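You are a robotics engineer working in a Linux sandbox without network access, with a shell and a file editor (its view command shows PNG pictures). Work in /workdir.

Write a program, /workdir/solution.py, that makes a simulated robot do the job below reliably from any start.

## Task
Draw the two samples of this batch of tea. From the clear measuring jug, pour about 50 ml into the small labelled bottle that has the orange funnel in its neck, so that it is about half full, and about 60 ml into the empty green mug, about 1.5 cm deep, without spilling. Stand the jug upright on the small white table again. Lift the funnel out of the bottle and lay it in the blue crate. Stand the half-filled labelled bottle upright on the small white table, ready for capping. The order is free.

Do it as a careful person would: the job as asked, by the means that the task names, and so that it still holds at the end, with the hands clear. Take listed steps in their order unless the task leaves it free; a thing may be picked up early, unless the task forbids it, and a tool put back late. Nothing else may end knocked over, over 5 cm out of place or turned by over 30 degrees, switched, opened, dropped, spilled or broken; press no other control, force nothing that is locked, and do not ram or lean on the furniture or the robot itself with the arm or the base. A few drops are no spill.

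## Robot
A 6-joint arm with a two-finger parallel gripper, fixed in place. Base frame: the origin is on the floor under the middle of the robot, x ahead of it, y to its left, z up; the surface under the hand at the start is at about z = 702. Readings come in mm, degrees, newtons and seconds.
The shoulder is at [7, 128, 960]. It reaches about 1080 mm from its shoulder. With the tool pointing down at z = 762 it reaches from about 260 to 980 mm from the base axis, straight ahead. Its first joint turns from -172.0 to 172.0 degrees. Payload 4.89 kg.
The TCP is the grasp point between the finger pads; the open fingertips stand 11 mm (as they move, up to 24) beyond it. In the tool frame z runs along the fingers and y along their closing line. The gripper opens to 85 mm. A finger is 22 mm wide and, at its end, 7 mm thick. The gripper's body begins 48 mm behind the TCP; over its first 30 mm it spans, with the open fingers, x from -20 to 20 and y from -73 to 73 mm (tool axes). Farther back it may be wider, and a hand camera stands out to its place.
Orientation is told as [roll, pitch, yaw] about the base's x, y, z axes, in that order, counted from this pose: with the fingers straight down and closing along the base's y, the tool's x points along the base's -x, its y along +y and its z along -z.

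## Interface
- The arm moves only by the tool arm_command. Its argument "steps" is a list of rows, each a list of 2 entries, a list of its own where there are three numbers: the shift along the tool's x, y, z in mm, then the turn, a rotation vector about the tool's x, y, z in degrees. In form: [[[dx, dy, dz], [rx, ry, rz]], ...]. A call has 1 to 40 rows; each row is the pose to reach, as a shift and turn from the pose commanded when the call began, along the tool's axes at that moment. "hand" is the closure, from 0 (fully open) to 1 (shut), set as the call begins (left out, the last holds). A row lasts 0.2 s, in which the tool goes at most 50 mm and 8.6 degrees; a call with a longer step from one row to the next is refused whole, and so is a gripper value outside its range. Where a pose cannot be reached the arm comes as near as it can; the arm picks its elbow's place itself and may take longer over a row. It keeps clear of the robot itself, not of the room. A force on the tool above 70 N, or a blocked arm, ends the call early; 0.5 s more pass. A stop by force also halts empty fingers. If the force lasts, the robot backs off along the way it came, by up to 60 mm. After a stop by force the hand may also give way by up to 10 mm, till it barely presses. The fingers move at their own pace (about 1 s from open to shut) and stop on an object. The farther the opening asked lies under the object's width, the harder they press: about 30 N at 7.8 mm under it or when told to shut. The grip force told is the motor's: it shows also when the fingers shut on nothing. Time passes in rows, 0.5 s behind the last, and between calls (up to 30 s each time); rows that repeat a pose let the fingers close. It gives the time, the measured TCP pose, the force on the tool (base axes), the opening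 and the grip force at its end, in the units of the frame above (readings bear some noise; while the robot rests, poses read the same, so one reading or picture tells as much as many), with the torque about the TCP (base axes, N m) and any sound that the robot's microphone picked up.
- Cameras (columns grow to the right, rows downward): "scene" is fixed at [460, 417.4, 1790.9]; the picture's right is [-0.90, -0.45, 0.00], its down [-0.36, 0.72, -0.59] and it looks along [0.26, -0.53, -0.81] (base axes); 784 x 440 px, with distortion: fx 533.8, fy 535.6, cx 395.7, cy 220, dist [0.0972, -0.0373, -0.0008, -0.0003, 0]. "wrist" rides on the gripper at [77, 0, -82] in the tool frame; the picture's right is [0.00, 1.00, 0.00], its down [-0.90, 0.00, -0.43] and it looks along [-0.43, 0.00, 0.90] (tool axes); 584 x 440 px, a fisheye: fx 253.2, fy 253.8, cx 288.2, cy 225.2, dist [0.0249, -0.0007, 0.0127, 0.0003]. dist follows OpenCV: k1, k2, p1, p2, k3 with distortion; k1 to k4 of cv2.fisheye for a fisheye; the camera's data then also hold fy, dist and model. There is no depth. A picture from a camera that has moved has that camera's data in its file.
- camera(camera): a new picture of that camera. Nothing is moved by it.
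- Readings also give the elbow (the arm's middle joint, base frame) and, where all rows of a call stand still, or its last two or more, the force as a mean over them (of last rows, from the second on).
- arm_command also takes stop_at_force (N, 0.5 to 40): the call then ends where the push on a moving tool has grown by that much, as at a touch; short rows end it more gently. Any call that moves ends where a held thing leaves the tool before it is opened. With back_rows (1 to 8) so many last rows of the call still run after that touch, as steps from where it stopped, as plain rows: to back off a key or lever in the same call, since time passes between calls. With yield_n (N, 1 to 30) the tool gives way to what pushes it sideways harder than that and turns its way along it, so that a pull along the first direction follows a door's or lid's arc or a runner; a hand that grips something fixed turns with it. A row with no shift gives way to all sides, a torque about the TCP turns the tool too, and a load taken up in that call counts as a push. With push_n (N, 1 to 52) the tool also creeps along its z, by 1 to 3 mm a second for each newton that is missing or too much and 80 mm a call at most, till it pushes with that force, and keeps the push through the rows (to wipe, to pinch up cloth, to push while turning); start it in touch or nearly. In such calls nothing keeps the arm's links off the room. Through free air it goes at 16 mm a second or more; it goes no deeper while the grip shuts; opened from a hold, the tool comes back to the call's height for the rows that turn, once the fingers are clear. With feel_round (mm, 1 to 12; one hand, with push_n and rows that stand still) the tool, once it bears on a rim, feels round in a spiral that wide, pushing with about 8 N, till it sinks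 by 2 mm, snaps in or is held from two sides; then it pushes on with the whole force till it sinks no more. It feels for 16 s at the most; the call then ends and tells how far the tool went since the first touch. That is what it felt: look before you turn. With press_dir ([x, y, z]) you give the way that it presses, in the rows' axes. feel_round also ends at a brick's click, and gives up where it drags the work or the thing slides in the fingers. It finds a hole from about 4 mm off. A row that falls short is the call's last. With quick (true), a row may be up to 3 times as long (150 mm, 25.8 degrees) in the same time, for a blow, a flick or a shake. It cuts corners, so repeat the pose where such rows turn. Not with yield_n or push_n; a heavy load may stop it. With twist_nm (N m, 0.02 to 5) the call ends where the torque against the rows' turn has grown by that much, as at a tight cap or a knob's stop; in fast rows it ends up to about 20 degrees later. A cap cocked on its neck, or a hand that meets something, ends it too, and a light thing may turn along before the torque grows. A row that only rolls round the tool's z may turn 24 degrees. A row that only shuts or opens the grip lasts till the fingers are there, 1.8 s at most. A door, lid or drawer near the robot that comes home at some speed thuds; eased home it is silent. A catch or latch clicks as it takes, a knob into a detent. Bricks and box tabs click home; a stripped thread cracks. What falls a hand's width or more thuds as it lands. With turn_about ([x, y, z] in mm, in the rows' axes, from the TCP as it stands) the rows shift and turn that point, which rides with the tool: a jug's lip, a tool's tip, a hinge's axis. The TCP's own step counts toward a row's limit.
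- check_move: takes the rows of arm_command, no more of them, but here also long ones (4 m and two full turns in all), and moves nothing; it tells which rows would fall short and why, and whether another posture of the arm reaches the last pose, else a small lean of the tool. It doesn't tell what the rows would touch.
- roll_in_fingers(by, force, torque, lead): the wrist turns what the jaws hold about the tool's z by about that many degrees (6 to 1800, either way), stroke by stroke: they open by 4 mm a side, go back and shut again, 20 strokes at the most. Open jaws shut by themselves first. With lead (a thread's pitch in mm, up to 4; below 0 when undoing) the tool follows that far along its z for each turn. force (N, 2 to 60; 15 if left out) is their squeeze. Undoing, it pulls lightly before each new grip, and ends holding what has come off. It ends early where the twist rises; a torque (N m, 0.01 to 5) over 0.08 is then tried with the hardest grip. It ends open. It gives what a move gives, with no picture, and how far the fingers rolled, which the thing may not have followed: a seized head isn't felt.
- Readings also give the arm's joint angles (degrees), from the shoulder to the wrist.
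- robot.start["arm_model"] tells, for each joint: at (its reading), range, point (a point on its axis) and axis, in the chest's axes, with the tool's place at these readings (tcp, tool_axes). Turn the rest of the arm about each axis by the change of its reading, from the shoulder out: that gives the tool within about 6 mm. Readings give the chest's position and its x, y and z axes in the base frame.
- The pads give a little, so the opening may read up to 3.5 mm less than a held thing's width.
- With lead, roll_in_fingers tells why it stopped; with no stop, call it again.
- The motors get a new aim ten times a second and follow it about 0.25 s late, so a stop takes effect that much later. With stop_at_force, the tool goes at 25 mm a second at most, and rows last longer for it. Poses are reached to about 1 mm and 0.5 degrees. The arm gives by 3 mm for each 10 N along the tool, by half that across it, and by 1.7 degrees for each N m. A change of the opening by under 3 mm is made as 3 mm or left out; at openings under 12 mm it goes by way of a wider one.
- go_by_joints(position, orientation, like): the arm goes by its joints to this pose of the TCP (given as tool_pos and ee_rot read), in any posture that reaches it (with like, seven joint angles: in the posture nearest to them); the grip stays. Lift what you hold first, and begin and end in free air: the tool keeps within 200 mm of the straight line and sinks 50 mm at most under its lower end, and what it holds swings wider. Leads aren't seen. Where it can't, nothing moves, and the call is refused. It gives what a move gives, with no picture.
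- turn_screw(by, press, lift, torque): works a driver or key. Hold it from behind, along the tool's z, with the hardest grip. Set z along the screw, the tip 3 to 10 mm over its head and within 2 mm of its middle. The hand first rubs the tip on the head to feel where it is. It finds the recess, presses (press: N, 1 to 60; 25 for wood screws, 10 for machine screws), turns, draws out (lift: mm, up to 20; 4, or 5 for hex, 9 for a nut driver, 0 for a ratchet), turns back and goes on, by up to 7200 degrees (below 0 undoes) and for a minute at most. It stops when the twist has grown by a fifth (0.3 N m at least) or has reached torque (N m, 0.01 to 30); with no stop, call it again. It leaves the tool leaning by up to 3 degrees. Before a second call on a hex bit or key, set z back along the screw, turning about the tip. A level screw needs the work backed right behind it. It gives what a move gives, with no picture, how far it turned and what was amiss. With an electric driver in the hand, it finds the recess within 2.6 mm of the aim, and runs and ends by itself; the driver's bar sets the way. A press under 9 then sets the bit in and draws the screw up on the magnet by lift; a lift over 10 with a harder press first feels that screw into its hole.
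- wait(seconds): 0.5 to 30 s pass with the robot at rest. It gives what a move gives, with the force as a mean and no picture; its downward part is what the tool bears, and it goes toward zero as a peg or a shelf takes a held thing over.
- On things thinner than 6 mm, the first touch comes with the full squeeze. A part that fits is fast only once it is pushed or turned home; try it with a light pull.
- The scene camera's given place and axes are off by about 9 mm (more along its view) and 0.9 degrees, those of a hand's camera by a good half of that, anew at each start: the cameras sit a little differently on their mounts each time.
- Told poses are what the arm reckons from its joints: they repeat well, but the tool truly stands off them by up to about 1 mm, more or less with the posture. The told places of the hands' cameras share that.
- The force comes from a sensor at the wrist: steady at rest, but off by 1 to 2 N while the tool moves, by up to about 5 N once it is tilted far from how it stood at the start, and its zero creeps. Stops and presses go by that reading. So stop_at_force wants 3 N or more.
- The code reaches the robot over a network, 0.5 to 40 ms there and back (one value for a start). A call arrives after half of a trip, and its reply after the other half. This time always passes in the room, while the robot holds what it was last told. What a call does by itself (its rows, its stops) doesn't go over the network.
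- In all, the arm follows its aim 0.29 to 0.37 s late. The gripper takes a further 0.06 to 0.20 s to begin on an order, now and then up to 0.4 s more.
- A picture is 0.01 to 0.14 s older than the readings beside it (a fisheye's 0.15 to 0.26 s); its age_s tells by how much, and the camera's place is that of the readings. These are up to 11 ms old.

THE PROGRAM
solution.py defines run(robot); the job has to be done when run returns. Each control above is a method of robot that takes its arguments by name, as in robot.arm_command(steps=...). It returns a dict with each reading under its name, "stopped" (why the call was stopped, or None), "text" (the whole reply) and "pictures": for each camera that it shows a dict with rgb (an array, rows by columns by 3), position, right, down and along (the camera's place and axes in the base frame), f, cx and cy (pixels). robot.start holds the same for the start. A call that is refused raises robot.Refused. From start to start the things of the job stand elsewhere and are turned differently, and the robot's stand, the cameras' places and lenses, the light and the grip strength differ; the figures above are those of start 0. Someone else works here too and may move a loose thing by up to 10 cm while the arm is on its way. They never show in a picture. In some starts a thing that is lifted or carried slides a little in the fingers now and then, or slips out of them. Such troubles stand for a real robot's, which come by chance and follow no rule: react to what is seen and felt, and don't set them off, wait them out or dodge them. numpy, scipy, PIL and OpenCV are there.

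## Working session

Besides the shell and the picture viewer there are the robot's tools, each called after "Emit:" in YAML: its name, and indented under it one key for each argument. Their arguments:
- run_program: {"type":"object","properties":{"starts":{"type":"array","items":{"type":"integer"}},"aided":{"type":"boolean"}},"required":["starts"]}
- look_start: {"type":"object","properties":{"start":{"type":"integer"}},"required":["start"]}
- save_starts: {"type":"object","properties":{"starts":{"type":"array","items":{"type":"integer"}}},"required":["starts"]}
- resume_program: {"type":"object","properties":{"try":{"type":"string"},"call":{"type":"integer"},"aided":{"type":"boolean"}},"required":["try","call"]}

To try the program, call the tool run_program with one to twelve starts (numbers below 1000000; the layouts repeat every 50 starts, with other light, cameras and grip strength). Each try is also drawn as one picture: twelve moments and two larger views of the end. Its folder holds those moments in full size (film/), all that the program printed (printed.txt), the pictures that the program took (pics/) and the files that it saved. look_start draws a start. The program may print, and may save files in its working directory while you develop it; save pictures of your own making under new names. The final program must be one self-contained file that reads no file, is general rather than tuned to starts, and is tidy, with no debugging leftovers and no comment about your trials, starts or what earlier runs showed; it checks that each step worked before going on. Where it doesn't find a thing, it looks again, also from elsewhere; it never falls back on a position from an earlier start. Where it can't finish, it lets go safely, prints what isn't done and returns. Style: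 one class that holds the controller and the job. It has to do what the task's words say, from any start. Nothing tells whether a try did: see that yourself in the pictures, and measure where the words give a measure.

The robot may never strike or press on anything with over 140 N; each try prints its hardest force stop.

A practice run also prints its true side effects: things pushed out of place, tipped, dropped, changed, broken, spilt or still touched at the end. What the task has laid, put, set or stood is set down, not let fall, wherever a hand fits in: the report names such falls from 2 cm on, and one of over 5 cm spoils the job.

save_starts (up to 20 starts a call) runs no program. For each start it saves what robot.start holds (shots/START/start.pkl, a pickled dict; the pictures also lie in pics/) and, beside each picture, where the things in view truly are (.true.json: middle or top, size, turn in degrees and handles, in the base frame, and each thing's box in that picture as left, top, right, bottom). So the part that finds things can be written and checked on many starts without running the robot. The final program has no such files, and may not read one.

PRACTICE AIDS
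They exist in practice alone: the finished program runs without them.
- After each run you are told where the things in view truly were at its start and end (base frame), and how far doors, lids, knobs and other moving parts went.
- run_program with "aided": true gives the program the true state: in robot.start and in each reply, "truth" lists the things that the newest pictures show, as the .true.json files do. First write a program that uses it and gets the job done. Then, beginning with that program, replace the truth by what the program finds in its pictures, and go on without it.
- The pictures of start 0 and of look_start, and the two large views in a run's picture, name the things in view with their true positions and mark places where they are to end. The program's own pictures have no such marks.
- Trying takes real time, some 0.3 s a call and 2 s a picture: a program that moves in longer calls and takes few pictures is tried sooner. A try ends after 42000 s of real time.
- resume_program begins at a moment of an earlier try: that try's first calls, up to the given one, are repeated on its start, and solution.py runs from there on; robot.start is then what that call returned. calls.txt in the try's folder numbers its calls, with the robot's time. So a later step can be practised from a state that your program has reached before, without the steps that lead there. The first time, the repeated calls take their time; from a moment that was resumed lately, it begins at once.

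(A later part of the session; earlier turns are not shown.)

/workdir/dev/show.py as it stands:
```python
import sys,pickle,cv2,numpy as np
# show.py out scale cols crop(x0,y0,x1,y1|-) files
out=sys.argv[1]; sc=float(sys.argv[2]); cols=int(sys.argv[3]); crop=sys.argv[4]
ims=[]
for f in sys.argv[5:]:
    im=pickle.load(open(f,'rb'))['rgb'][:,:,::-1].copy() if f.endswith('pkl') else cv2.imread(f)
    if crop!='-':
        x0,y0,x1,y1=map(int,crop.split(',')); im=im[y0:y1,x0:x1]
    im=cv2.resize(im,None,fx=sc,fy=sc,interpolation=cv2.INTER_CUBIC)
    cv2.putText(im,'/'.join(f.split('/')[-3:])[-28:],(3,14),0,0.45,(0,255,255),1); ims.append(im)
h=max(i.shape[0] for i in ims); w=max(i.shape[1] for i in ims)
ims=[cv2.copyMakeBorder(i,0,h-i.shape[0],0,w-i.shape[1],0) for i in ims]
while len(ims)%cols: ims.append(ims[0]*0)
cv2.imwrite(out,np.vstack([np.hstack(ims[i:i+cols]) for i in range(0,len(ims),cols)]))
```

Emit:
run_program:
  starts: [1,3,4,6,7,8,10,11,12,13,14,15]

```text
start 1: the program ran to its end; ended at 220 s after 136 calls; force stops 0; side effects: none; picture: runs/017_start1/film.png
truly, at the start (base frame, mm): measuring jug middle [907.0, 81.0, 1009.0], turned 10.0 degrees; labelled sample bottle middle [570.0, -100.0, 756.0], turned -90.0 degrees; tasting mug middle [349.0, -39.0, 749.0], turned 109.0 degrees; white lap table top [965.0, -100.0, 949.0], turned -90.0 degrees; small orange funnel middle [570.0, -100.0, 815.0], turned -90.0 degrees; crate top [526.0, -325.0, 714.0], turned -86.0 degrees
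truly, at the end (base frame, mm): measuring jug middle [907.0, 78.0, 1009.0], turned 12.0 degrees; labelled sample bottle middle [854.0, -283.0, 1003.0], turned -106.0 degrees; tasting mug middle [349.0, -39.0, 749.0], turned 109.0 degrees; white lap table top [965.0, -100.0, 949.0], turned -90.0 degrees; small orange funnel middle [528.0, -314.0, 735.0], turned 96.0 degrees; crate top [526.0, -325.0, 714.0], turned -86.0 degrees; white screw cap middle [927.0, -259.0, 956.0], turned -30.0 degrees; open tea bottle middle [890.0, -105.0, 1003.0], turned 50.0 degrees; white screw cap middle [927.0, -220.0, 956.0], turned 120.0 degrees; white screw cap middle [942.0, -186.0, 956.0], turned -90.0 degrees; white screw cap middle [1025.0, -207.0, 1053.0], turned 145.0 degrees; white screw cap middle [1038.0, -260.0, 1053.0], turned -168.0 degrees; open tea bottle middle [892.0, -5.0, 1003.0], turned -20.0 degrees; white screw cap middle [1024.0, -162.0, 1053.0], turned 98.0 degrees; small tea bottle middle [1025.0, -207.0, 1003.0], turned 145.0 degrees; white lap table middle [956.0, -101.0, 932.0], turned -90.0 degrees
truly, parts that move: right table leg turns from 0 (shut) to 99 (open) degrees: -0 at the start, -0 to -0 on the way, -0 at the end
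Poured 62 ml into the mug.
Poured 54 ml into the funnel.
Trouble: the funnel slipped out of the fingers.
The job is done.

start 3: the program ran to its end; ended at 202 s after 126 calls; force stops 0; side effects: none; picture: runs/017_start3/film.png
truly, at the start (base frame, mm): measuring jug middle [907.0, 81.0, 1009.0], turned 10.0 degrees; labelled sample bottle middle [570.0, -100.0, 756.0], turned -90.0 degrees; tasting mug middle [534.0, 55.0, 749.0], turned -72.0 degrees; white lap table top [965.0, -100.0, 949.0], turned -90.0 degrees; small orange funnel middle [570.0, -100.0, 815.0], turned -90.0 degrees; crate top [304.0, -443.0, 714.0], turned 102.0 degrees
truly, at the end (base frame, mm): measuring jug middle [908.0, 82.0, 1009.0], turned 10.0 degrees; labelled sample bottle middle [857.0, -291.0, 1003.0], turned -134.0 degrees; tasting mug middle [534.0, 55.0, 749.0], turned -72.0 degrees; white lap table top [965.0, -100.0, 949.0], turned -90.0 degrees; small orange funnel middle [296.0, -444.0, 735.0], turned -68.0 degrees; white screw cap middle [927.0, -259.0, 956.0], turned -30.0 degrees; white screw cap middle [927.0, -220.0, 956.0], turned 120.0 degrees; open tea bottle middle [890.0, -105.0, 1003.0], turned 50.0 degrees; white screw cap middle [942.0, -186.0, 956.0], turned -90.0 degrees; white screw cap middle [1025.0, -207.0, 1053.0], turned 145.0 degrees; white screw cap middle [1038.0, -260.0, 1053.0], turned -168.0 degrees; white screw cap middle [1024.0, -162.0, 1053.0], turned 98.0 degrees; open tea bottle middle [892.0, -5.0, 1003.0], turned -20.0 degrees; small tea bottle middle [1025.0, -207.0, 1003.0], turned 145.0 degrees; small tea bottle middle [1038.0, -260.0, 1003.0], turned -168.0 degrees; white lap table middle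 [956.0, -101.0, 932.0], turned -90.0 degrees
truly, parts that move: right table leg turns from 0 (shut) to 99 (open) degrees: -0 at the start, -0 to -0 on the way, -0 at the end
Poured 63 ml into the mug.
Poured 53 ml into the funnel.
The job is done.

start 4: the program ran to its end; ended at 207 s after 135 calls; force stops 0; side effects: none; picture: runs/017_start4/film.png
truly, at the start (base frame, mm): measuring jug middle [907.0, 181.0, 1009.0], turned 10.0 degrees; labelled sample bottle middle [570.0, 0.0, 756.0], turned -90.0 degrees; tasting mug middle [534.0, 163.0, 749.0], turned 46.0 degrees; white lap table top [965.0, 0.0, 949.0], turned -90.0 degrees; small orange funnel middle [570.0, 0.0, 815.0], turned -90.0 degrees; crate top [450.0, -351.0, 714.0], turned -74.0 degrees
truly, at the end (base frame, mm): measuring jug middle [909.0, 182.0, 1009.0], turned 10.0 degrees; labelled sample bottle middle [859.0, -180.0, 1003.0], turned -149.0 degrees; tasting mug middle [534.0, 163.0, 749.0], turned 46.0 degrees; white lap table top [965.0, 0.0, 949.0], turned -90.0 degrees; small orange funnel middle [487.0, -357.0, 735.0], turned -59.0 degrees; crate top [450.0, -351.0, 714.0], turned -74.0 degrees; white screw cap middle [927.0, -159.0, 956.0], turned -30.0 degrees; open tea bottle middle [890.0, -5.0, 1003.0], turned 50.0 degrees; white screw cap middle [927.0, -120.0, 956.0], turned 120.0 degrees; white screw cap middle [942.0, -86.0, 956.0], turned -90.0 degrees; white screw cap middle [1025.0, -107.0, 1053.0], turned 145.0 degrees; white screw cap middle [1038.0, -160.0, 1053.0], turned -168.0 degrees; white screw cap middle [1024.0, -62.0, 1053.0], turned 98.0 degrees; open tea bottle middle [892.0, 95.0, 1003.0], turned -20.0 degrees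; small tea bottle middle [1025.0, -107.0, 1003.0], turned 145.0 degrees; white lap table middle [956.0, -1.0, 932.0], turned -90.0 degrees
truly, parts that move: right table leg turns from 0 (shut) to 99 (open) degrees: -0 at the start, -0 to -0 on the way, -0 at the end
Poured 62 ml into the mug.
Poured 52 ml into the funnel.
Trouble: the funnel slipped out of the fingers.
The job is done.

start 6: the program ran to its end; ended at 203 s after 126 calls; force stops 0; side effects: none; picture: runs/017_start6/film.png
truly, at the start (base frame, mm): measuring jug middle [907.0, 181.0, 1009.0], turned 10.0 degrees; labelled sample bottle middle [570.0, 0.0, 756.0], turned -90.0 degrees; tasting mug middle [555.0, 220.0, 749.0], turned -96.0 degrees; white lap table top [965.0, 0.0, 949.0], turned -90.0 degrees; small orange funnel middle [570.0, 0.0, 815.0], turned -90.0 degrees; crate top [399.0, -191.0, 714.0], turned 95.0 degrees
truly, at the end (base frame, mm): measuring jug middle [909.0, 182.0, 1009.0], turned 10.0 degrees; labelled sample bottle middle [856.0, -185.0, 1003.0], turned -138.0 degrees; tasting mug middle [555.0, 220.0, 749.0], turned -96.0 degrees; white lap table top [965.0, 0.0, 949.0], turned -90.0 degrees; small orange funnel middle [395.0, -195.0, 735.0], turned -75.0 degrees; white screw cap middle [927.0, -159.0, 956.0], turned -30.0 degrees; white screw cap middle [927.0, -120.0, 956.0], turned 120.0 degrees; open tea bottle middle [890.0, -5.0, 1003.0], turned 50.0 degrees; white screw cap middle [942.0, -86.0, 956.0], turned -90.0 degrees; white screw cap middle [1025.0, -107.0, 1053.0], turned 145.0 degrees; white screw cap middle [1038.0, -160.0, 1053.0], turned -168.0 degrees; white screw cap middle [1024.0, -62.0, 1053.0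], turned 98.0 degrees; small tea bottle middle [1025.0, -107.0, 1003.0], turned 145.0 degrees; open tea bottle middle [892.0, 95.0, 1003.0], turned -20.0 degrees; small tea bottle middle [1038.0, -160.0, 1003.0], turned -168.0 degrees; white lap table middle [956.0, -1.0, 932.0], turned -90.0 degrees
truly, parts that move: left table leg turns from 0 (shut) to 99 (open) degrees: -0 at the start, -0 to -0 on the way, -0 at the end
Poured 62 ml into the mug.
Poured 54 ml into the funnel.
The job is done.

start 7: the program ran to its end; ended at 205 s after 128 calls; force stops 0; side effects: none; picture: runs/017_start7/film.png
truly, at the start (base frame, mm): measuring jug middle [907.0, 131.0, 1009.0], turned 10.0 degrees; labelled sample bottle middle [570.0, -50.0, 756.0], turned -90.0 degrees; tasting mug middle [742.0, 187.0, 749.0], turned -170.0 degrees; white lap table top [965.0, -50.0, 949.0], turned -90.0 degrees; small orange funnel middle [570.0, -50.0, 815.0], turned -90.0 degrees; crate top [556.0, -428.0, 714.0], turned 56.0 degrees
truly, at the end (base frame, mm): measuring jug middle [909.0, 132.0, 1009.0], turned 10.0 degrees; labelled sample bottle middle [856.0, -232.0, 1003.0], turned -135.0 degrees; tasting mug middle [742.0, 187.0, 749.0], turned -170.0 degrees; white lap table top [965.0, -50.0, 949.0], turned -90.0 degrees; small orange funnel middle [562.0, -427.0, 735.0], turned 86.0 degrees; crate top [554.0, -426.0, 714.0], turned 56.0 degrees; white screw cap middle [927.0, -209.0, 956.0], turned -30.0 degrees; open tea bottle middle [890.0, -55.0, 1003.0], turned 50.0 degrees; white screw cap middle [927.0, -170.0, 956.0], turned 120.0 degrees; white screw cap middle [942.0, -136.0, 956.0], turned -90.0 degrees; white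 screw cap middle [1025.0, -157.0, 1053.0], turned 145.0 degrees; white screw cap middle [1038.0, -210.0, 1053.0], turned -168.0 degrees; open tea bottle middle [892.0, 45.0, 1003.0], turned -20.0 degrees; white screw cap middle [1024.0, -112.0, 1053.0], turned 98.0 degrees; small tea bottle middle [1025.0, -157.0, 1003.0], turned 145.0 degrees; white lap table middle [956.0, -51.0, 932.0], turned -90.0 degrees
truly, parts that move: left table leg turns from 0 (shut) to 99 (open) degrees: -0 at the start, -0 to -0 on the way, -0 at the end; phone side button slides from 0 (shut) to 1 (open) mm: -0 at the start, -0 to -0 on the way, -0 at the end; right table leg turns from 0 (shut) to 99 (open) degrees: -0 at the start, -0 to -0 on the way, -0 at the end
Poured 64 ml into the mug.
Poured 55 ml into the funnel.
The job is done.

start 8: the program ran to its end; ended at 206 s after 126 calls; force stops 0; side effects: none; picture: runs/017_start8/film.png
truly, at the start (base frame, mm): measuring jug middle [957.0, 81.0, 1009.0], turned 10.0 degrees; labelled sample bottle middle [620.0, -100.0, 756.0], turned -90.0 degrees; tasting mug middle [727.0, 108.0, 749.0], turned -169.0 degrees; white lap table top [1015.0, -100.0, 949.0], turned -90.0 degrees; small orange funnel middle [620.0, -100.0, 815.0], turned -90.0 degrees; crate top [358.0, -302.0, 714.0], turned -53.0 degrees; open tea bottle middle [940.0, -105.0, 1003.0], turned 50.0 degrees
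truly, at the end (base frame, mm): measuring jug middle [959.0, 82.0, 1009.0], turned 10.0 degrees; labelled sample bottle middle [907.0, -285.0, 1003.0], turned -138.0 degrees; tasting mug middle [727.0, 108.0, 749.0], turned -169.0 degrees; white lap table top [1015.0, -100.0, 949.0], turned -90.0 degrees; small orange funnel middle [353.0, -316.0, 735.0], turned -43.0 degrees; white screw cap middle [977.0, -259.0, 956.0], turned -30.0 degrees; open tea bottle middle [940.0, -105.0, 1003.0], turned 50.0 degrees; white screw cap middle [977.0, -220.0, 956.0], turned 120.0 degrees; white screw cap middle [992.0, -186.0, 956.0], turned -90.0 degrees; white screw cap middle [1075.0, -207.0, 1053.0], turned 145.0 degrees; white screw cap middle [1088.0, -260.0, 1053.0], turned -168.0 degrees; white screw cap middle [1074.0, -162.0, 1053.0], turned 98.0 degrees; open tea bottle middle [942.0, -5.0, 1003.0], turned -20.0 degrees; small tea bottle middle [1075.0, -207.0, 1003.0], turned 145.0 degrees; white lap table middle [1006.0, -101.0, 932.0], turned -90.0 degrees; small tea bottle middle [1088.0, -260.0, 1003.0], turned -168.0 degrees
truly, parts that move: left table leg turns from 0 (shut) to 99 (open) degrees: -0 at the start, -0 to -0 on the way, -0 at the end; phone side button slides from 0 (shut) to 1 (open) mm: -0 at the start, -0 to -0 on the way, -0 at the end; right table leg turns from 0 (shut) to 99 (open) degrees: -0 at the start, -0 to -0 on the way, -0 at the end
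Poured 61 ml into the mug.
Poured 52 ml into the funnel.
The job is done.

start 10: the program ran to its end; ended at 205 s after 128 calls; force stops 0; side effects: none; picture: runs/017_start10/film.png
truly, at the start (base frame, mm): measuring jug middle [907.0, 131.0, 1009.0], turned 10.0 degrees; labelled sample bottle middle [570.0, -50.0, 756.0], turned -90.0 degrees; tasting mug middle [403.0, 71.0, 749.0], turned 124.0 degrees; white lap table top [965.0, -50.0, 949.0], turned -90.0 degrees; small orange funnel middle [570.0, -50.0, 815.0], turned -90.0 degrees; crate top [565.0, -410.0, 714.0], turned 50.0 degrees
truly, at the end (base frame, mm): measuring jug middle [909.0, 132.0, 1009.0], turned 10.0 degrees; labelled sample bottle middle [857.0, -232.0, 1003.0], turned -135.0 degrees; tasting mug middle [403.0, 71.0, 749.0], turned 124.0 degrees; white lap table top [965.0, -50.0, 949.0], turned -90.0 degrees; small orange funnel middle [570.0, -409.0, 735.0], turned 83.0 degrees; crate top [563.0, -408.0, 714.0], turned 50.0 degrees; white screw cap middle [927.0, -209.0, 956.0], turned -30.0 degrees; open tea bottle middle [890.0, -55.0, 1003.0], turned 50.0 degrees; white screw cap middle [927.0, -170.0, 956.0], turned 120.0 degrees; white screw cap middle [942.0, -136.0, 956.0], turned -90.0 degrees; white screw cap middle [1025.0, -157.0, 1053.0], turned 145.0 degrees; white screw cap middle [1038.0, -210.0, 1053.0], turned -168.0 degrees; open tea bottle middle [892.0, 45.0, 1003.0], turned -20.0 degrees; white screw cap middle [1024.0, -112.0, 1053.0], turned 98.0 degrees; small tea bottle middle [1025.0, -157.0, 1003.0], turned 145.0 degrees; white lap table middle [956.0, -51.0, 932.0], turned -90.0 degrees
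truly, parts that move: right table leg turns from 0 (shut) to 99 (open) degrees: -0 at the start, -0 to -0 on the way, -0 at the end; left table leg turns from 0 (shut) to 99 (open) degrees: -0 at the start, -0 to -0 on the way, -0 at the end
Poured 61 ml into the mug.
Poured 54 ml into the funnel.
The job is done.

start 11: the program ran to its end; ended at 215 s after 131 calls; force stops 0; side effects: none; picture: runs/017_start11/film.png
truly, at the start (base frame, mm): measuring jug middle [907.0, 181.0, 1009.0], turned 10.0 degrees; labelled sample bottle middle [570.0, 0.0, 756.0], turned -90.0 degrees; tasting mug middle [594.0, 233.0, 749.0], turned 81.0 degrees; small orange funnel middle [570.0, 0.0, 815.0], turned -90.0 degrees; crate top [601.0, -214.0, 714.0], turned -98.0 degrees
truly, at the end (base frame, mm): measuring jug middle [909.0, 182.0, 1009.0], turned 11.0 degrees; labelled sample bottle middle [858.0, -191.0, 1003.0], turned -168.0 degrees; tasting mug middle [594.0, 233.0, 749.0], turned 81.0 degrees; white lap table top [965.0, 0.0, 949.0], turned -90.0 degrees; small orange funnel middle [609.0, -217.0, 735.0], turned 92.0 degrees; crate top [601.0, -214.0, 714.0], turned -98.0 degrees; white screw cap middle [927.0, -159.0, 956.0], turned -30.0 degrees; white screw cap middle [927.0, -120.0, 956.0], turned 120.0 degrees; open tea bottle middle [890.0, -5.0, 1003.0], turned 50.0 degrees; white screw cap middle [942.0, -86.0, 956.0], turned -90.0 degrees; white screw cap middle [1025.0, -107.0, 1053.0], turned 145.0 degrees; white screw cap middle [1038.0, -160.0, 1053.0], turned -168.0 degrees; white screw cap middle [1024.0, -62.0, 1053.0], turned 98.0 degrees; small tea bottle middle [1025.0, -107.0, 1003.0], turned 145.0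 degrees; open tea bottle middle [892.0, 95.0, 1003.0], turned -20.0 degrees; small tea bottle middle [1038.0, -160.0, 1003.0], turned -168.0 degrees
truly, parts that move: right table leg turns from 0 (shut) to 99 (open) degrees: -0 at the start, -0 to -0 on the way, -0 at the end; left table leg turns from 0 (shut) to 99 (open) degrees: -0 at the start, -0 to -0 on the way, -0 at the end
Poured 63 ml into the mug.
Poured 54 ml into the funnel.
The job is done.

start 12: the program ran to its end; ended at 201 s after 126 calls; force stops 0; side effects: none; picture: runs/017_start12/film.png
truly, at the start (base frame, mm): measuring jug middle [907.0, 181.0, 1009.0], turned 10.0 degrees; labelled sample bottle middle [570.0, 0.0, 756.0], turned -90.0 degrees; tasting mug middle [612.0, 223.0, 749.0], turned 107.0 degrees; white lap table top [965.0, 0.0, 949.0], turned -90.0 degrees; small orange funnel middle [570.0, 0.0, 815.0], turned -90.0 degrees; crate top [442.0, -379.0, 714.0], turned -22.0 degrees
truly, at the end (base frame, mm): measuring jug middle [909.0, 181.0, 1009.0], turned 10.0 degrees; labelled sample bottle middle [857.0, -183.0, 1003.0], turned -138.0 degrees; tasting mug middle [612.0, 223.0, 749.0], turned 107.0 degrees; white lap table top [965.0, 0.0, 949.0], turned -90.0 degrees; small orange funnel middle [435.0, -381.0, 735.0], turned -11.0 degrees; crate top [442.0, -379.0, 714.0], turned -22.0 degrees; white screw cap middle [927.0, -159.0, 956.0], turned -30.0 degrees; white screw cap middle [927.0, -120.0, 956.0], turned 120.0 degrees; open tea bottle middle [890.0, -5.0, 1003.0], turned 50.0 degrees; white screw cap middle [942.0, -86.0, 956.0], turned -90.0 degrees; white screw cap middle [1025.0, -107.0, 1053.0], turned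 145.0 degrees; white screw cap middle [1038.0, -160.0, 1053.0], turned -168.0 degrees; white screw cap middle [1024.0, -62.0, 1053.0], turned 98.0 degrees; open tea bottle middle [892.0, 95.0, 1003.0], turned -20.0 degrees; small tea bottle middle [1025.0, -107.0, 1003.0], turned 145.0 degrees; small tea bottle middle [1038.0, -160.0, 1003.0], turned -168.0 degrees
truly, parts that move: phone side button slides from 0 (shut) to 1 (open) mm: -0 at the start, -0 to -0 on the way, -0 at the end; right table leg turns from 0 (shut) to 99 (open) degrees: -0 at the start, -0 to -0 on the way, -0 at the end
Poured 64 ml into the mug.
Poured 53 ml into the funnel.
The job is done.

start 13: the program ran to its end; ended at 204 s after 126 calls; force stops 0; side effects: none; picture: runs/017_start13/film.png
truly, at the start (base frame, mm): measuring jug middle [907.0, 81.0, 1009.0], turned 10.0 degrees; labelled sample bottle middle [570.0, -100.0, 756.0], turned -90.0 degrees; tasting mug middle [382.0, 0.0, 749.0], turned 85.0 degrees; white lap table top [965.0, -100.0, 949.0], turned -90.0 degrees; small orange funnel middle [570.0, -100.0, 815.0], turned -90.0 degrees; crate top [374.0, -508.0, 714.0], turned 74.0 degrees
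truly, at the end (base frame, mm): measuring jug middle [908.0, 83.0, 1009.0], turned 10.0 degrees; labelled sample bottle middle [855.0, -277.0, 1003.0], turned -132.0 degrees; tasting mug middle [382.0, 0.0, 749.0], turned 85.0 degrees; white lap table top [965.0, -100.0, 949.0], turned -90.0 degrees; small orange funnel middle [367.0, -496.0, 735.0], turned -90.0 degrees; crate top [374.0, -508.0, 714.0], turned 74.0 degrees; open tea bottle middle [890.0, -105.0, 1003.0], turned 50.0 degrees; white screw cap middle [927.0, -259.0, 956.0], turned -30.0 degrees; white screw cap middle [927.0, -220.0, 956.0], turned 120.0 degrees; white screw cap middle [942.0, -186.0, 956.0], turned -90.0 degrees; white screw cap middle [1025.0, -207.0, 1053.0], turned 145.0 degrees; open tea bottle middle [892.0, -5.0, 1003.0], turned -20.0 degrees; white screw cap middle [1038.0, -260.0, 1053.0], turned -168.0 degrees; white screw cap middle [1024.0, -162.0, 1053.0], turned 98.0 degrees; small tea bottle middle [1025.0, -207.0, 1003.0], turned 145.0 degrees; white lap table middle [956.0, -101.0, 932.0], turned -90.0 degrees
truly, parts that move: right table leg turns from 0 (shut) to 99 (open) degrees: -0 at the start, -0 to -0 on the way, -0 at the end; left table leg turns from 0 (shut) to 99 (open) degrees: -0 at the start, -0 to -0 on the way, -0 at the end
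Poured 62 ml into the mug.
Poured 53 ml into the funnel.
The job is done.

start 14: the program ran to its end; ended at 212 s after 134 calls; force stops 0; side effects: none; picture: runs/017_start14/film.png
truly, at the start (base frame, mm): measuring jug middle [957.0, 181.0, 1009.0], turned 10.0 degrees; labelled sample bottle middle [620.0, 0.0, 756.0], turned -90.0 degrees; tasting mug middle [645.0, 186.0, 749.0], turned -135.0 degrees; white lap table top [1015.0, 0.0, 949.0], turned -90.0 degrees; small orange funnel middle [620.0, 0.0, 815.0], turned -90.0 degrees; crate top [519.0, -469.0, 714.0], turned 30.0 degrees
truly, at the end (base frame, mm): measuring jug middle [959.0, 181.0, 1009.0], turned 10.0 degrees; labelled sample bottle middle [908.0, -188.0, 1003.0], turned -137.0 degrees; tasting mug middle [645.0, 186.0, 749.0], turned -135.0 degrees; white lap table top [1015.0, 0.0, 949.0], turned -90.0 degrees; small orange funnel middle [501.0, -451.0, 735.0], turned -141.0 degrees; crate top [519.0, -469.0, 714.0], turned 30.0 degrees; white screw cap middle [977.0, -159.0, 956.0], turned -30.0 degrees; white screw cap middle [977.0, -120.0, 956.0], turned 120.0 degrees; open tea bottle middle [940.0, -5.0, 1003.0], turned 50.0 degrees; white screw cap middle [992.0, -86.0, 956.0], turned -90.0 degrees; white screw cap middle [1075.0, -107.0, 1053.0], turned 145.0 degrees; white screw cap middle [1088.0, -160.0, 1053.0], turned -168.0 degrees; white screw cap middle [1074.0, -62.0, 1053.0], turned 98.0 degrees; small tea bottle middle [1075.0, -107.0, 1003.0], turned 145.0 degrees; open tea bottle middle [942.0, 95.0, 1003.0], turned -20.0 degrees; small tea bottle middle [1088.0, -160.0, 1003.0], turned -168.0 degrees
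truly, parts that move: phone side button slides from 0 (shut) to 1 (open) mm: -0 at the start, -0 to -0 on the way, -0 at the end; right table leg turns from 0 (shut) to 99 (open) degrees: -0 at the start, -0 to -0 on the way, -0 at the end
Poured 62 ml into the mug.
Poured 53 ml into the funnel.
The job is done.

start 15: the program ran to its end; ended at 202 s after 126 calls; force stops 0; side effects: none; picture: runs/017_start15/film.png
truly, at the start (base frame, mm): measuring jug middle [957.0, 81.0, 1009.0], turned 10.0 degrees; labelled sample bottle middle [620.0, -100.0, 756.0], turned -90.0 degrees; tasting mug middle [751.0, 100.0, 749.0], turned 29.0 degrees; white lap table top [1015.0, -100.0, 949.0], turned -90.0 degrees; small orange funnel middle [620.0, -100.0, 815.0], turned -90.0 degrees; crate top [388.0, -208.0, 714.0], turned -163.0 degrees
truly, at the end (base frame, mm): measuring jug middle [958.0, 81.0, 1009.0], turned 11.0 degrees; labelled sample bottle middle [907.0, -286.0, 1003.0], turned -135.0 degrees; tasting mug middle [751.0, 100.0, 749.0], turned 29.0 degrees; white lap table top [1015.0, -100.0, 949.0], turned -90.0 degrees; small orange funnel middle [379.0, -195.0, 735.0], turned -149.0 degrees; crate top [388.0, -208.0, 714.0], turned -163.0 degrees; white screw cap middle [977.0, -259.0, 956.0], turned -30.0 degrees; open tea bottle middle [940.0, -105.0, 1003.0], turned 50.0 degrees; white screw cap middle [977.0, -220.0, 956.0], turned 120.0 degrees; white screw cap middle [992.0, -186.0, 956.0], turned -90.0 degrees; white screw cap middle [1075.0, -207.0, 1053.0], turned 145.0 degrees; white screw cap middle [1088.0, -260.0, 1053.0], turned -168.0 degrees; white screw cap middle [1074.0, -162.0, 1053.0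], turned 98.0 degrees; open tea bottle middle [942.0, -5.0, 1003.0], turned -20.0 degrees; small tea bottle middle [1075.0, -207.0, 1003.0], turned 145.0 degrees; white lap table middle [1006.0, -101.0, 932.0], turned -90.0 degrees
truly, parts that move: left table leg turns from 0 (shut) to 99 (open) degrees: -0 at the start, -0 to -0 on the way, -0 at the end; phone side button slides from 0 (shut) to 1 (open) mm: -0 at the start, -0 to -0 on the way, -0 at the end; right table leg turns from 0 (shut) to 99 (open) degrees: -0 at the start, -0 to -0 on the way, -0 at the end
Poured 63 ml into the mug.
Poured 53 ml into the funnel.
The job is done.
```

```bash
cd /workdir
for s in 1 4; do echo == $s; grep -v "sight\|survey\|stands\|bottle" runs/017_start$s/log.txt; done; for s in 7 10 11 14; do echo == $s; sed -n '/down jug/,$p' runs/017_start$s/log.txt | grep -v "stands\|bottle"; done; grep -h "held\|off" runs/017_*/log.txt | wc -l; grep "take funnel\|down funnel" runs/017_*/log.txt | awk '{print $1,$2,$4,$5,$(NF-2),$NF}' | sed 's/runs.017_start//;s/.log.txt:[0-9.]*//' | paste - - | cut -c1-100
```

```text
== 1
25.9 jug [921.3  82.6 949. ] 9.7
36.8 take jug 22.3 22.5
58.4   rim mug [ 0.9 -0.1] 95
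67.4 pour mug True head 57.8 amount 62.0 lag 0.0
86.8   rim funnel [-0.4 -0.2] 100
96.0 pour funnel True head 18.9 amount 52.0 lag 0.1
113.6 down jug [859.4  72.5] 7.8 w 22.3
132.5   rim funnel [1.  0.9] 98
136.6 take funnel 73.1 12.3
150.8   crate [ 525. -325.] 93.0
153.6   off [-0.  -0.4  0.4] 0.1 stopped in row 11: the held thing left the tool; the commanded pose is now the measured one ['move', 'lay_funnel', 'clear_funnel']
153.6 recover [ 499.  -325.2  770.6] 69.1 stopped in row 11: the held thing left the tool; the commanded pose is now the measured one
166.2   loose [ 509.3 -327.2] 18.7
172.3   loose [ 508.8 -317.9] 10.3
174.3   loose [ 508.6 -318.8] 10.6
175.4   loose [ 508.9 -319. ] 10.8
== 4
25.4 jug [922.9 182.6 948.7] 10.0
36.0 take jug 22.3 30.6
56.9   rim mug [ 0.5 -1.3] 100
65.9 pour mug True head 57.1 amount 62.0 lag 0.0
84.3   rim funnel [-0.1 -0.5] 100
93.5 pour funnel True head 39.8 amount 52.0 lag -0.1
111.4 down jug [860.4 172.7] 1.9 w 22.3
130.2   rim funnel [2.  0.2] 98
134.2 take funnel 71.3 7.5
143.0   crate [ 450. -350.] 105.0
146.5   off [ 0.5 -0.7  1. ] 0.5 stopped in row 11: the held thing left the tool; the commanded pose is now the measured one ['move', 'lay_funnel', 'clear_funnel']
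146.5 recover [ 473.3 -346.3  770.4] 68.5 stopped in row 11: the held thing left the tool; the commanded pose is now the measured one
156.5   loose [ 503.6 -362.8] None
162.4   loose [ 504.  -352.5] -169.3
164.4   loose [ 504.5 -353.5] -170.4
165.4   loose [ 504.3 -353.8] -170.9
== 7
113.6 down jug [858.8 123.4] 2.0 w 22.3
131.6   rim funnel [2.1 0.4] 98
135.5 take funnel 72.9 9.4
150.2   crate [ 555. -430.] 57.0
156.5 down funnel [ 530.8 -420. ] 3.4 w 72.9
164.0   loose [ 542.2 -425. ] -9.4
== 10
111.9 down jug [859.6 123.2] 0.1 w 22.4
130.2   rim funnel [1.  0.8] 98
134.7 take funnel 72.4 15.7
149.9   crate [ 565. -410.] 51.0
156.2 down funnel [ 538.2 -400.3] 5.6 w 72.4
163.6   loose [ 549.8 -405.3] -11.5
== 11
120.1 down jug [859.8 173.1] 0.9 w 22.9
138.5   rim funnel [1.2 1. ] 92
142.4 take funnel 71.5 7.0
157.2   crate [ 600. -215.] 84.0
163.9 down funnel [ 575.2 -214.8] 1.7 w 71.3
171.3   loose [ 588.7 -216.4] -3.6
== 14
124.5 down jug [910.6 171.8] 1.9 w 22.4
143.2   rim funnel [2.7 1. ] 100
147.2 take funnel 72.1 6.0
156.7   crate [ 520. -470.] 30.0
162.9 down funnel [ 515.7 -476.6] 6.0 w 71.8
170.5   loose [ 512.4 -469.1] 123.4
19
1 take 73.1 12.3 funnel 12.3	10 take 72.4 15.7 funnel 15.7
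10 down [ 538.2 5.6 72.4	11 take 71.5 7.0 funnel 7.0
11 down [ 575.2 1.7 71.3	12 take 71.2 9.3 funnel 9.3
12 down [ 444.5 2.5 71.2	13 take 72.8 13.7 funnel 13.7
13 down [ 399.3 3.6 72.8	14 take 72.1 6.0 funnel 6.0
14 down [ 515.7 6.0 71.8	15 take 72.4 15.9 funnel 15.9
15 down [ 389.9 2.0 72.4	3 take 72.8 13.8 funnel 13.8
3 down [ 329.7 3.1 72.8	4 take 71.3 7.5 funnel 7.5
6 take 71.2 7.1 funnel 7.1	6 down [ 425.8 2.7 71.2
7 take 72.9 9.4 funnel 9.4	7 down [ 530.8 3.4 72.9
8 take 72.9 13.6 funnel 13.6	8 down [ 379.9 1.8 72.5
```

```bash
cd /workdir && cat > dev/at.py <<'E'
import sys,re,glob,json
# at.py run:clock ... -> the wrist picture taken nearest to that robot time
for a in sys.argv[1:]:
    r,t=a.split(':'); best=None
    for l in open(f'/workdir/runs/{r}/calls.txt'):
        if 'camera' in l:
            n=re.findall(r'[\d.]+',l)
            if best is None or abs(float(n[1])-float(t))<best[0]: best=(abs(float(n[1])-float(t)),int(n[0]))
    print(f'/workdir/runs/{r}/pics/{best[1]:03d}_wrist.png')
E
sed -n '112,122p' runs/017_start4/calls.txt | cut -c1-160; python3 dev/show.py pics/a.png 0.9 4 110,60,470,400 $(python3 dev/at.py 017_start1:150.8 017_start4:143 017_start7:150.2 017_start14:156.7 017_start10:149.9 017_start11:157.2 017_start1:175.4 017_start4:165.4)
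```

```text
112 170.1 s wait
113 170.1 s camera
114 170.2 s check_move
115 173.3 s arm_command
116 174.3 s wait
117 174.3 s camera
118 175.0 s check_move
119 176.7 s arm_command
120 177.7 s wait
121 177.7 s camera
122 180.4 s arm_command[ WARN:0@0.013] global loadsave.cpp:275 findDecoder imread_('/workdir/runs/017_start1/pics/094_wrist.png'): can't open/read file: check file path/integrity
Traceback (most recent call last):
  File "/workdir/dev/show.py", line 8, in <module>
    x0,y0,x1,y1=map(int,crop.split(',')); im=im[y0:y1,x0:x1]
                                             ~~^^^^^^^^^^^^^
TypeError: 'NoneType' object is not subscriptable
```

View /workdir/pics/a.png

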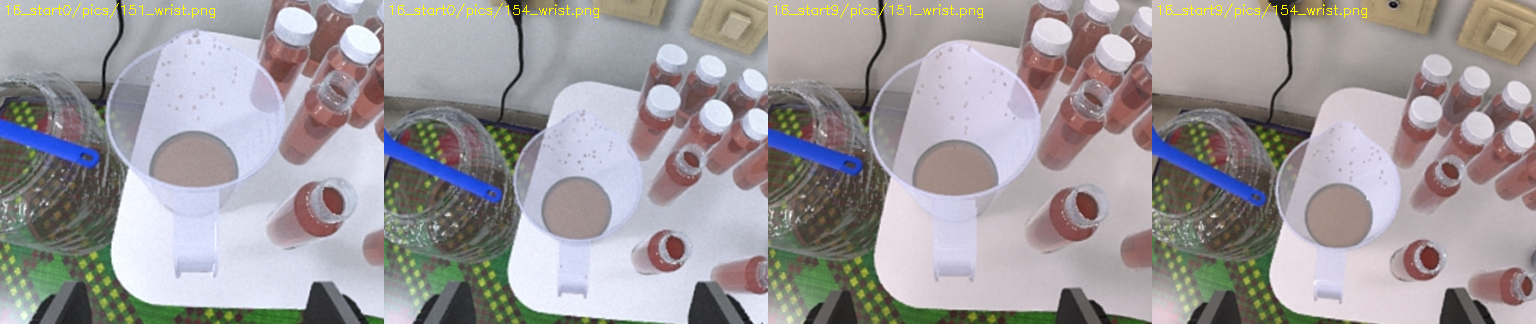

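```bash
cd /workdir && cat > dev/at.py <<'E'
import sys,glob
# at.py run:clock ... -> the wrist picture taken nearest to that robot time
for a in sys.argv[1:]:
    r,t=a.split(':'); ts=[0.]+[float(l.split()[1]) for l in open(f'/workdir/runs/{r}/calls.txt') if l.split()[-1]=='camera']
    fs=sorted(glob.glob(f'/workdir/runs/{r}/pics/*wrist.png')); print(min(zip(ts,fs),key=lambda p:abs(p[0]-float(t)))[1])
E
python3 dev/show.py pics/a.png 0.9 4 110,60,470,400 $(python3 dev/at.py 017_start1:150.8 017_start4:143 017_start7:150.2 017_start14:156.7 017_start10:149.9 017_start11:157.2 017_start1:175.4 017_start4:165.4)
```

```text
(no output)
```

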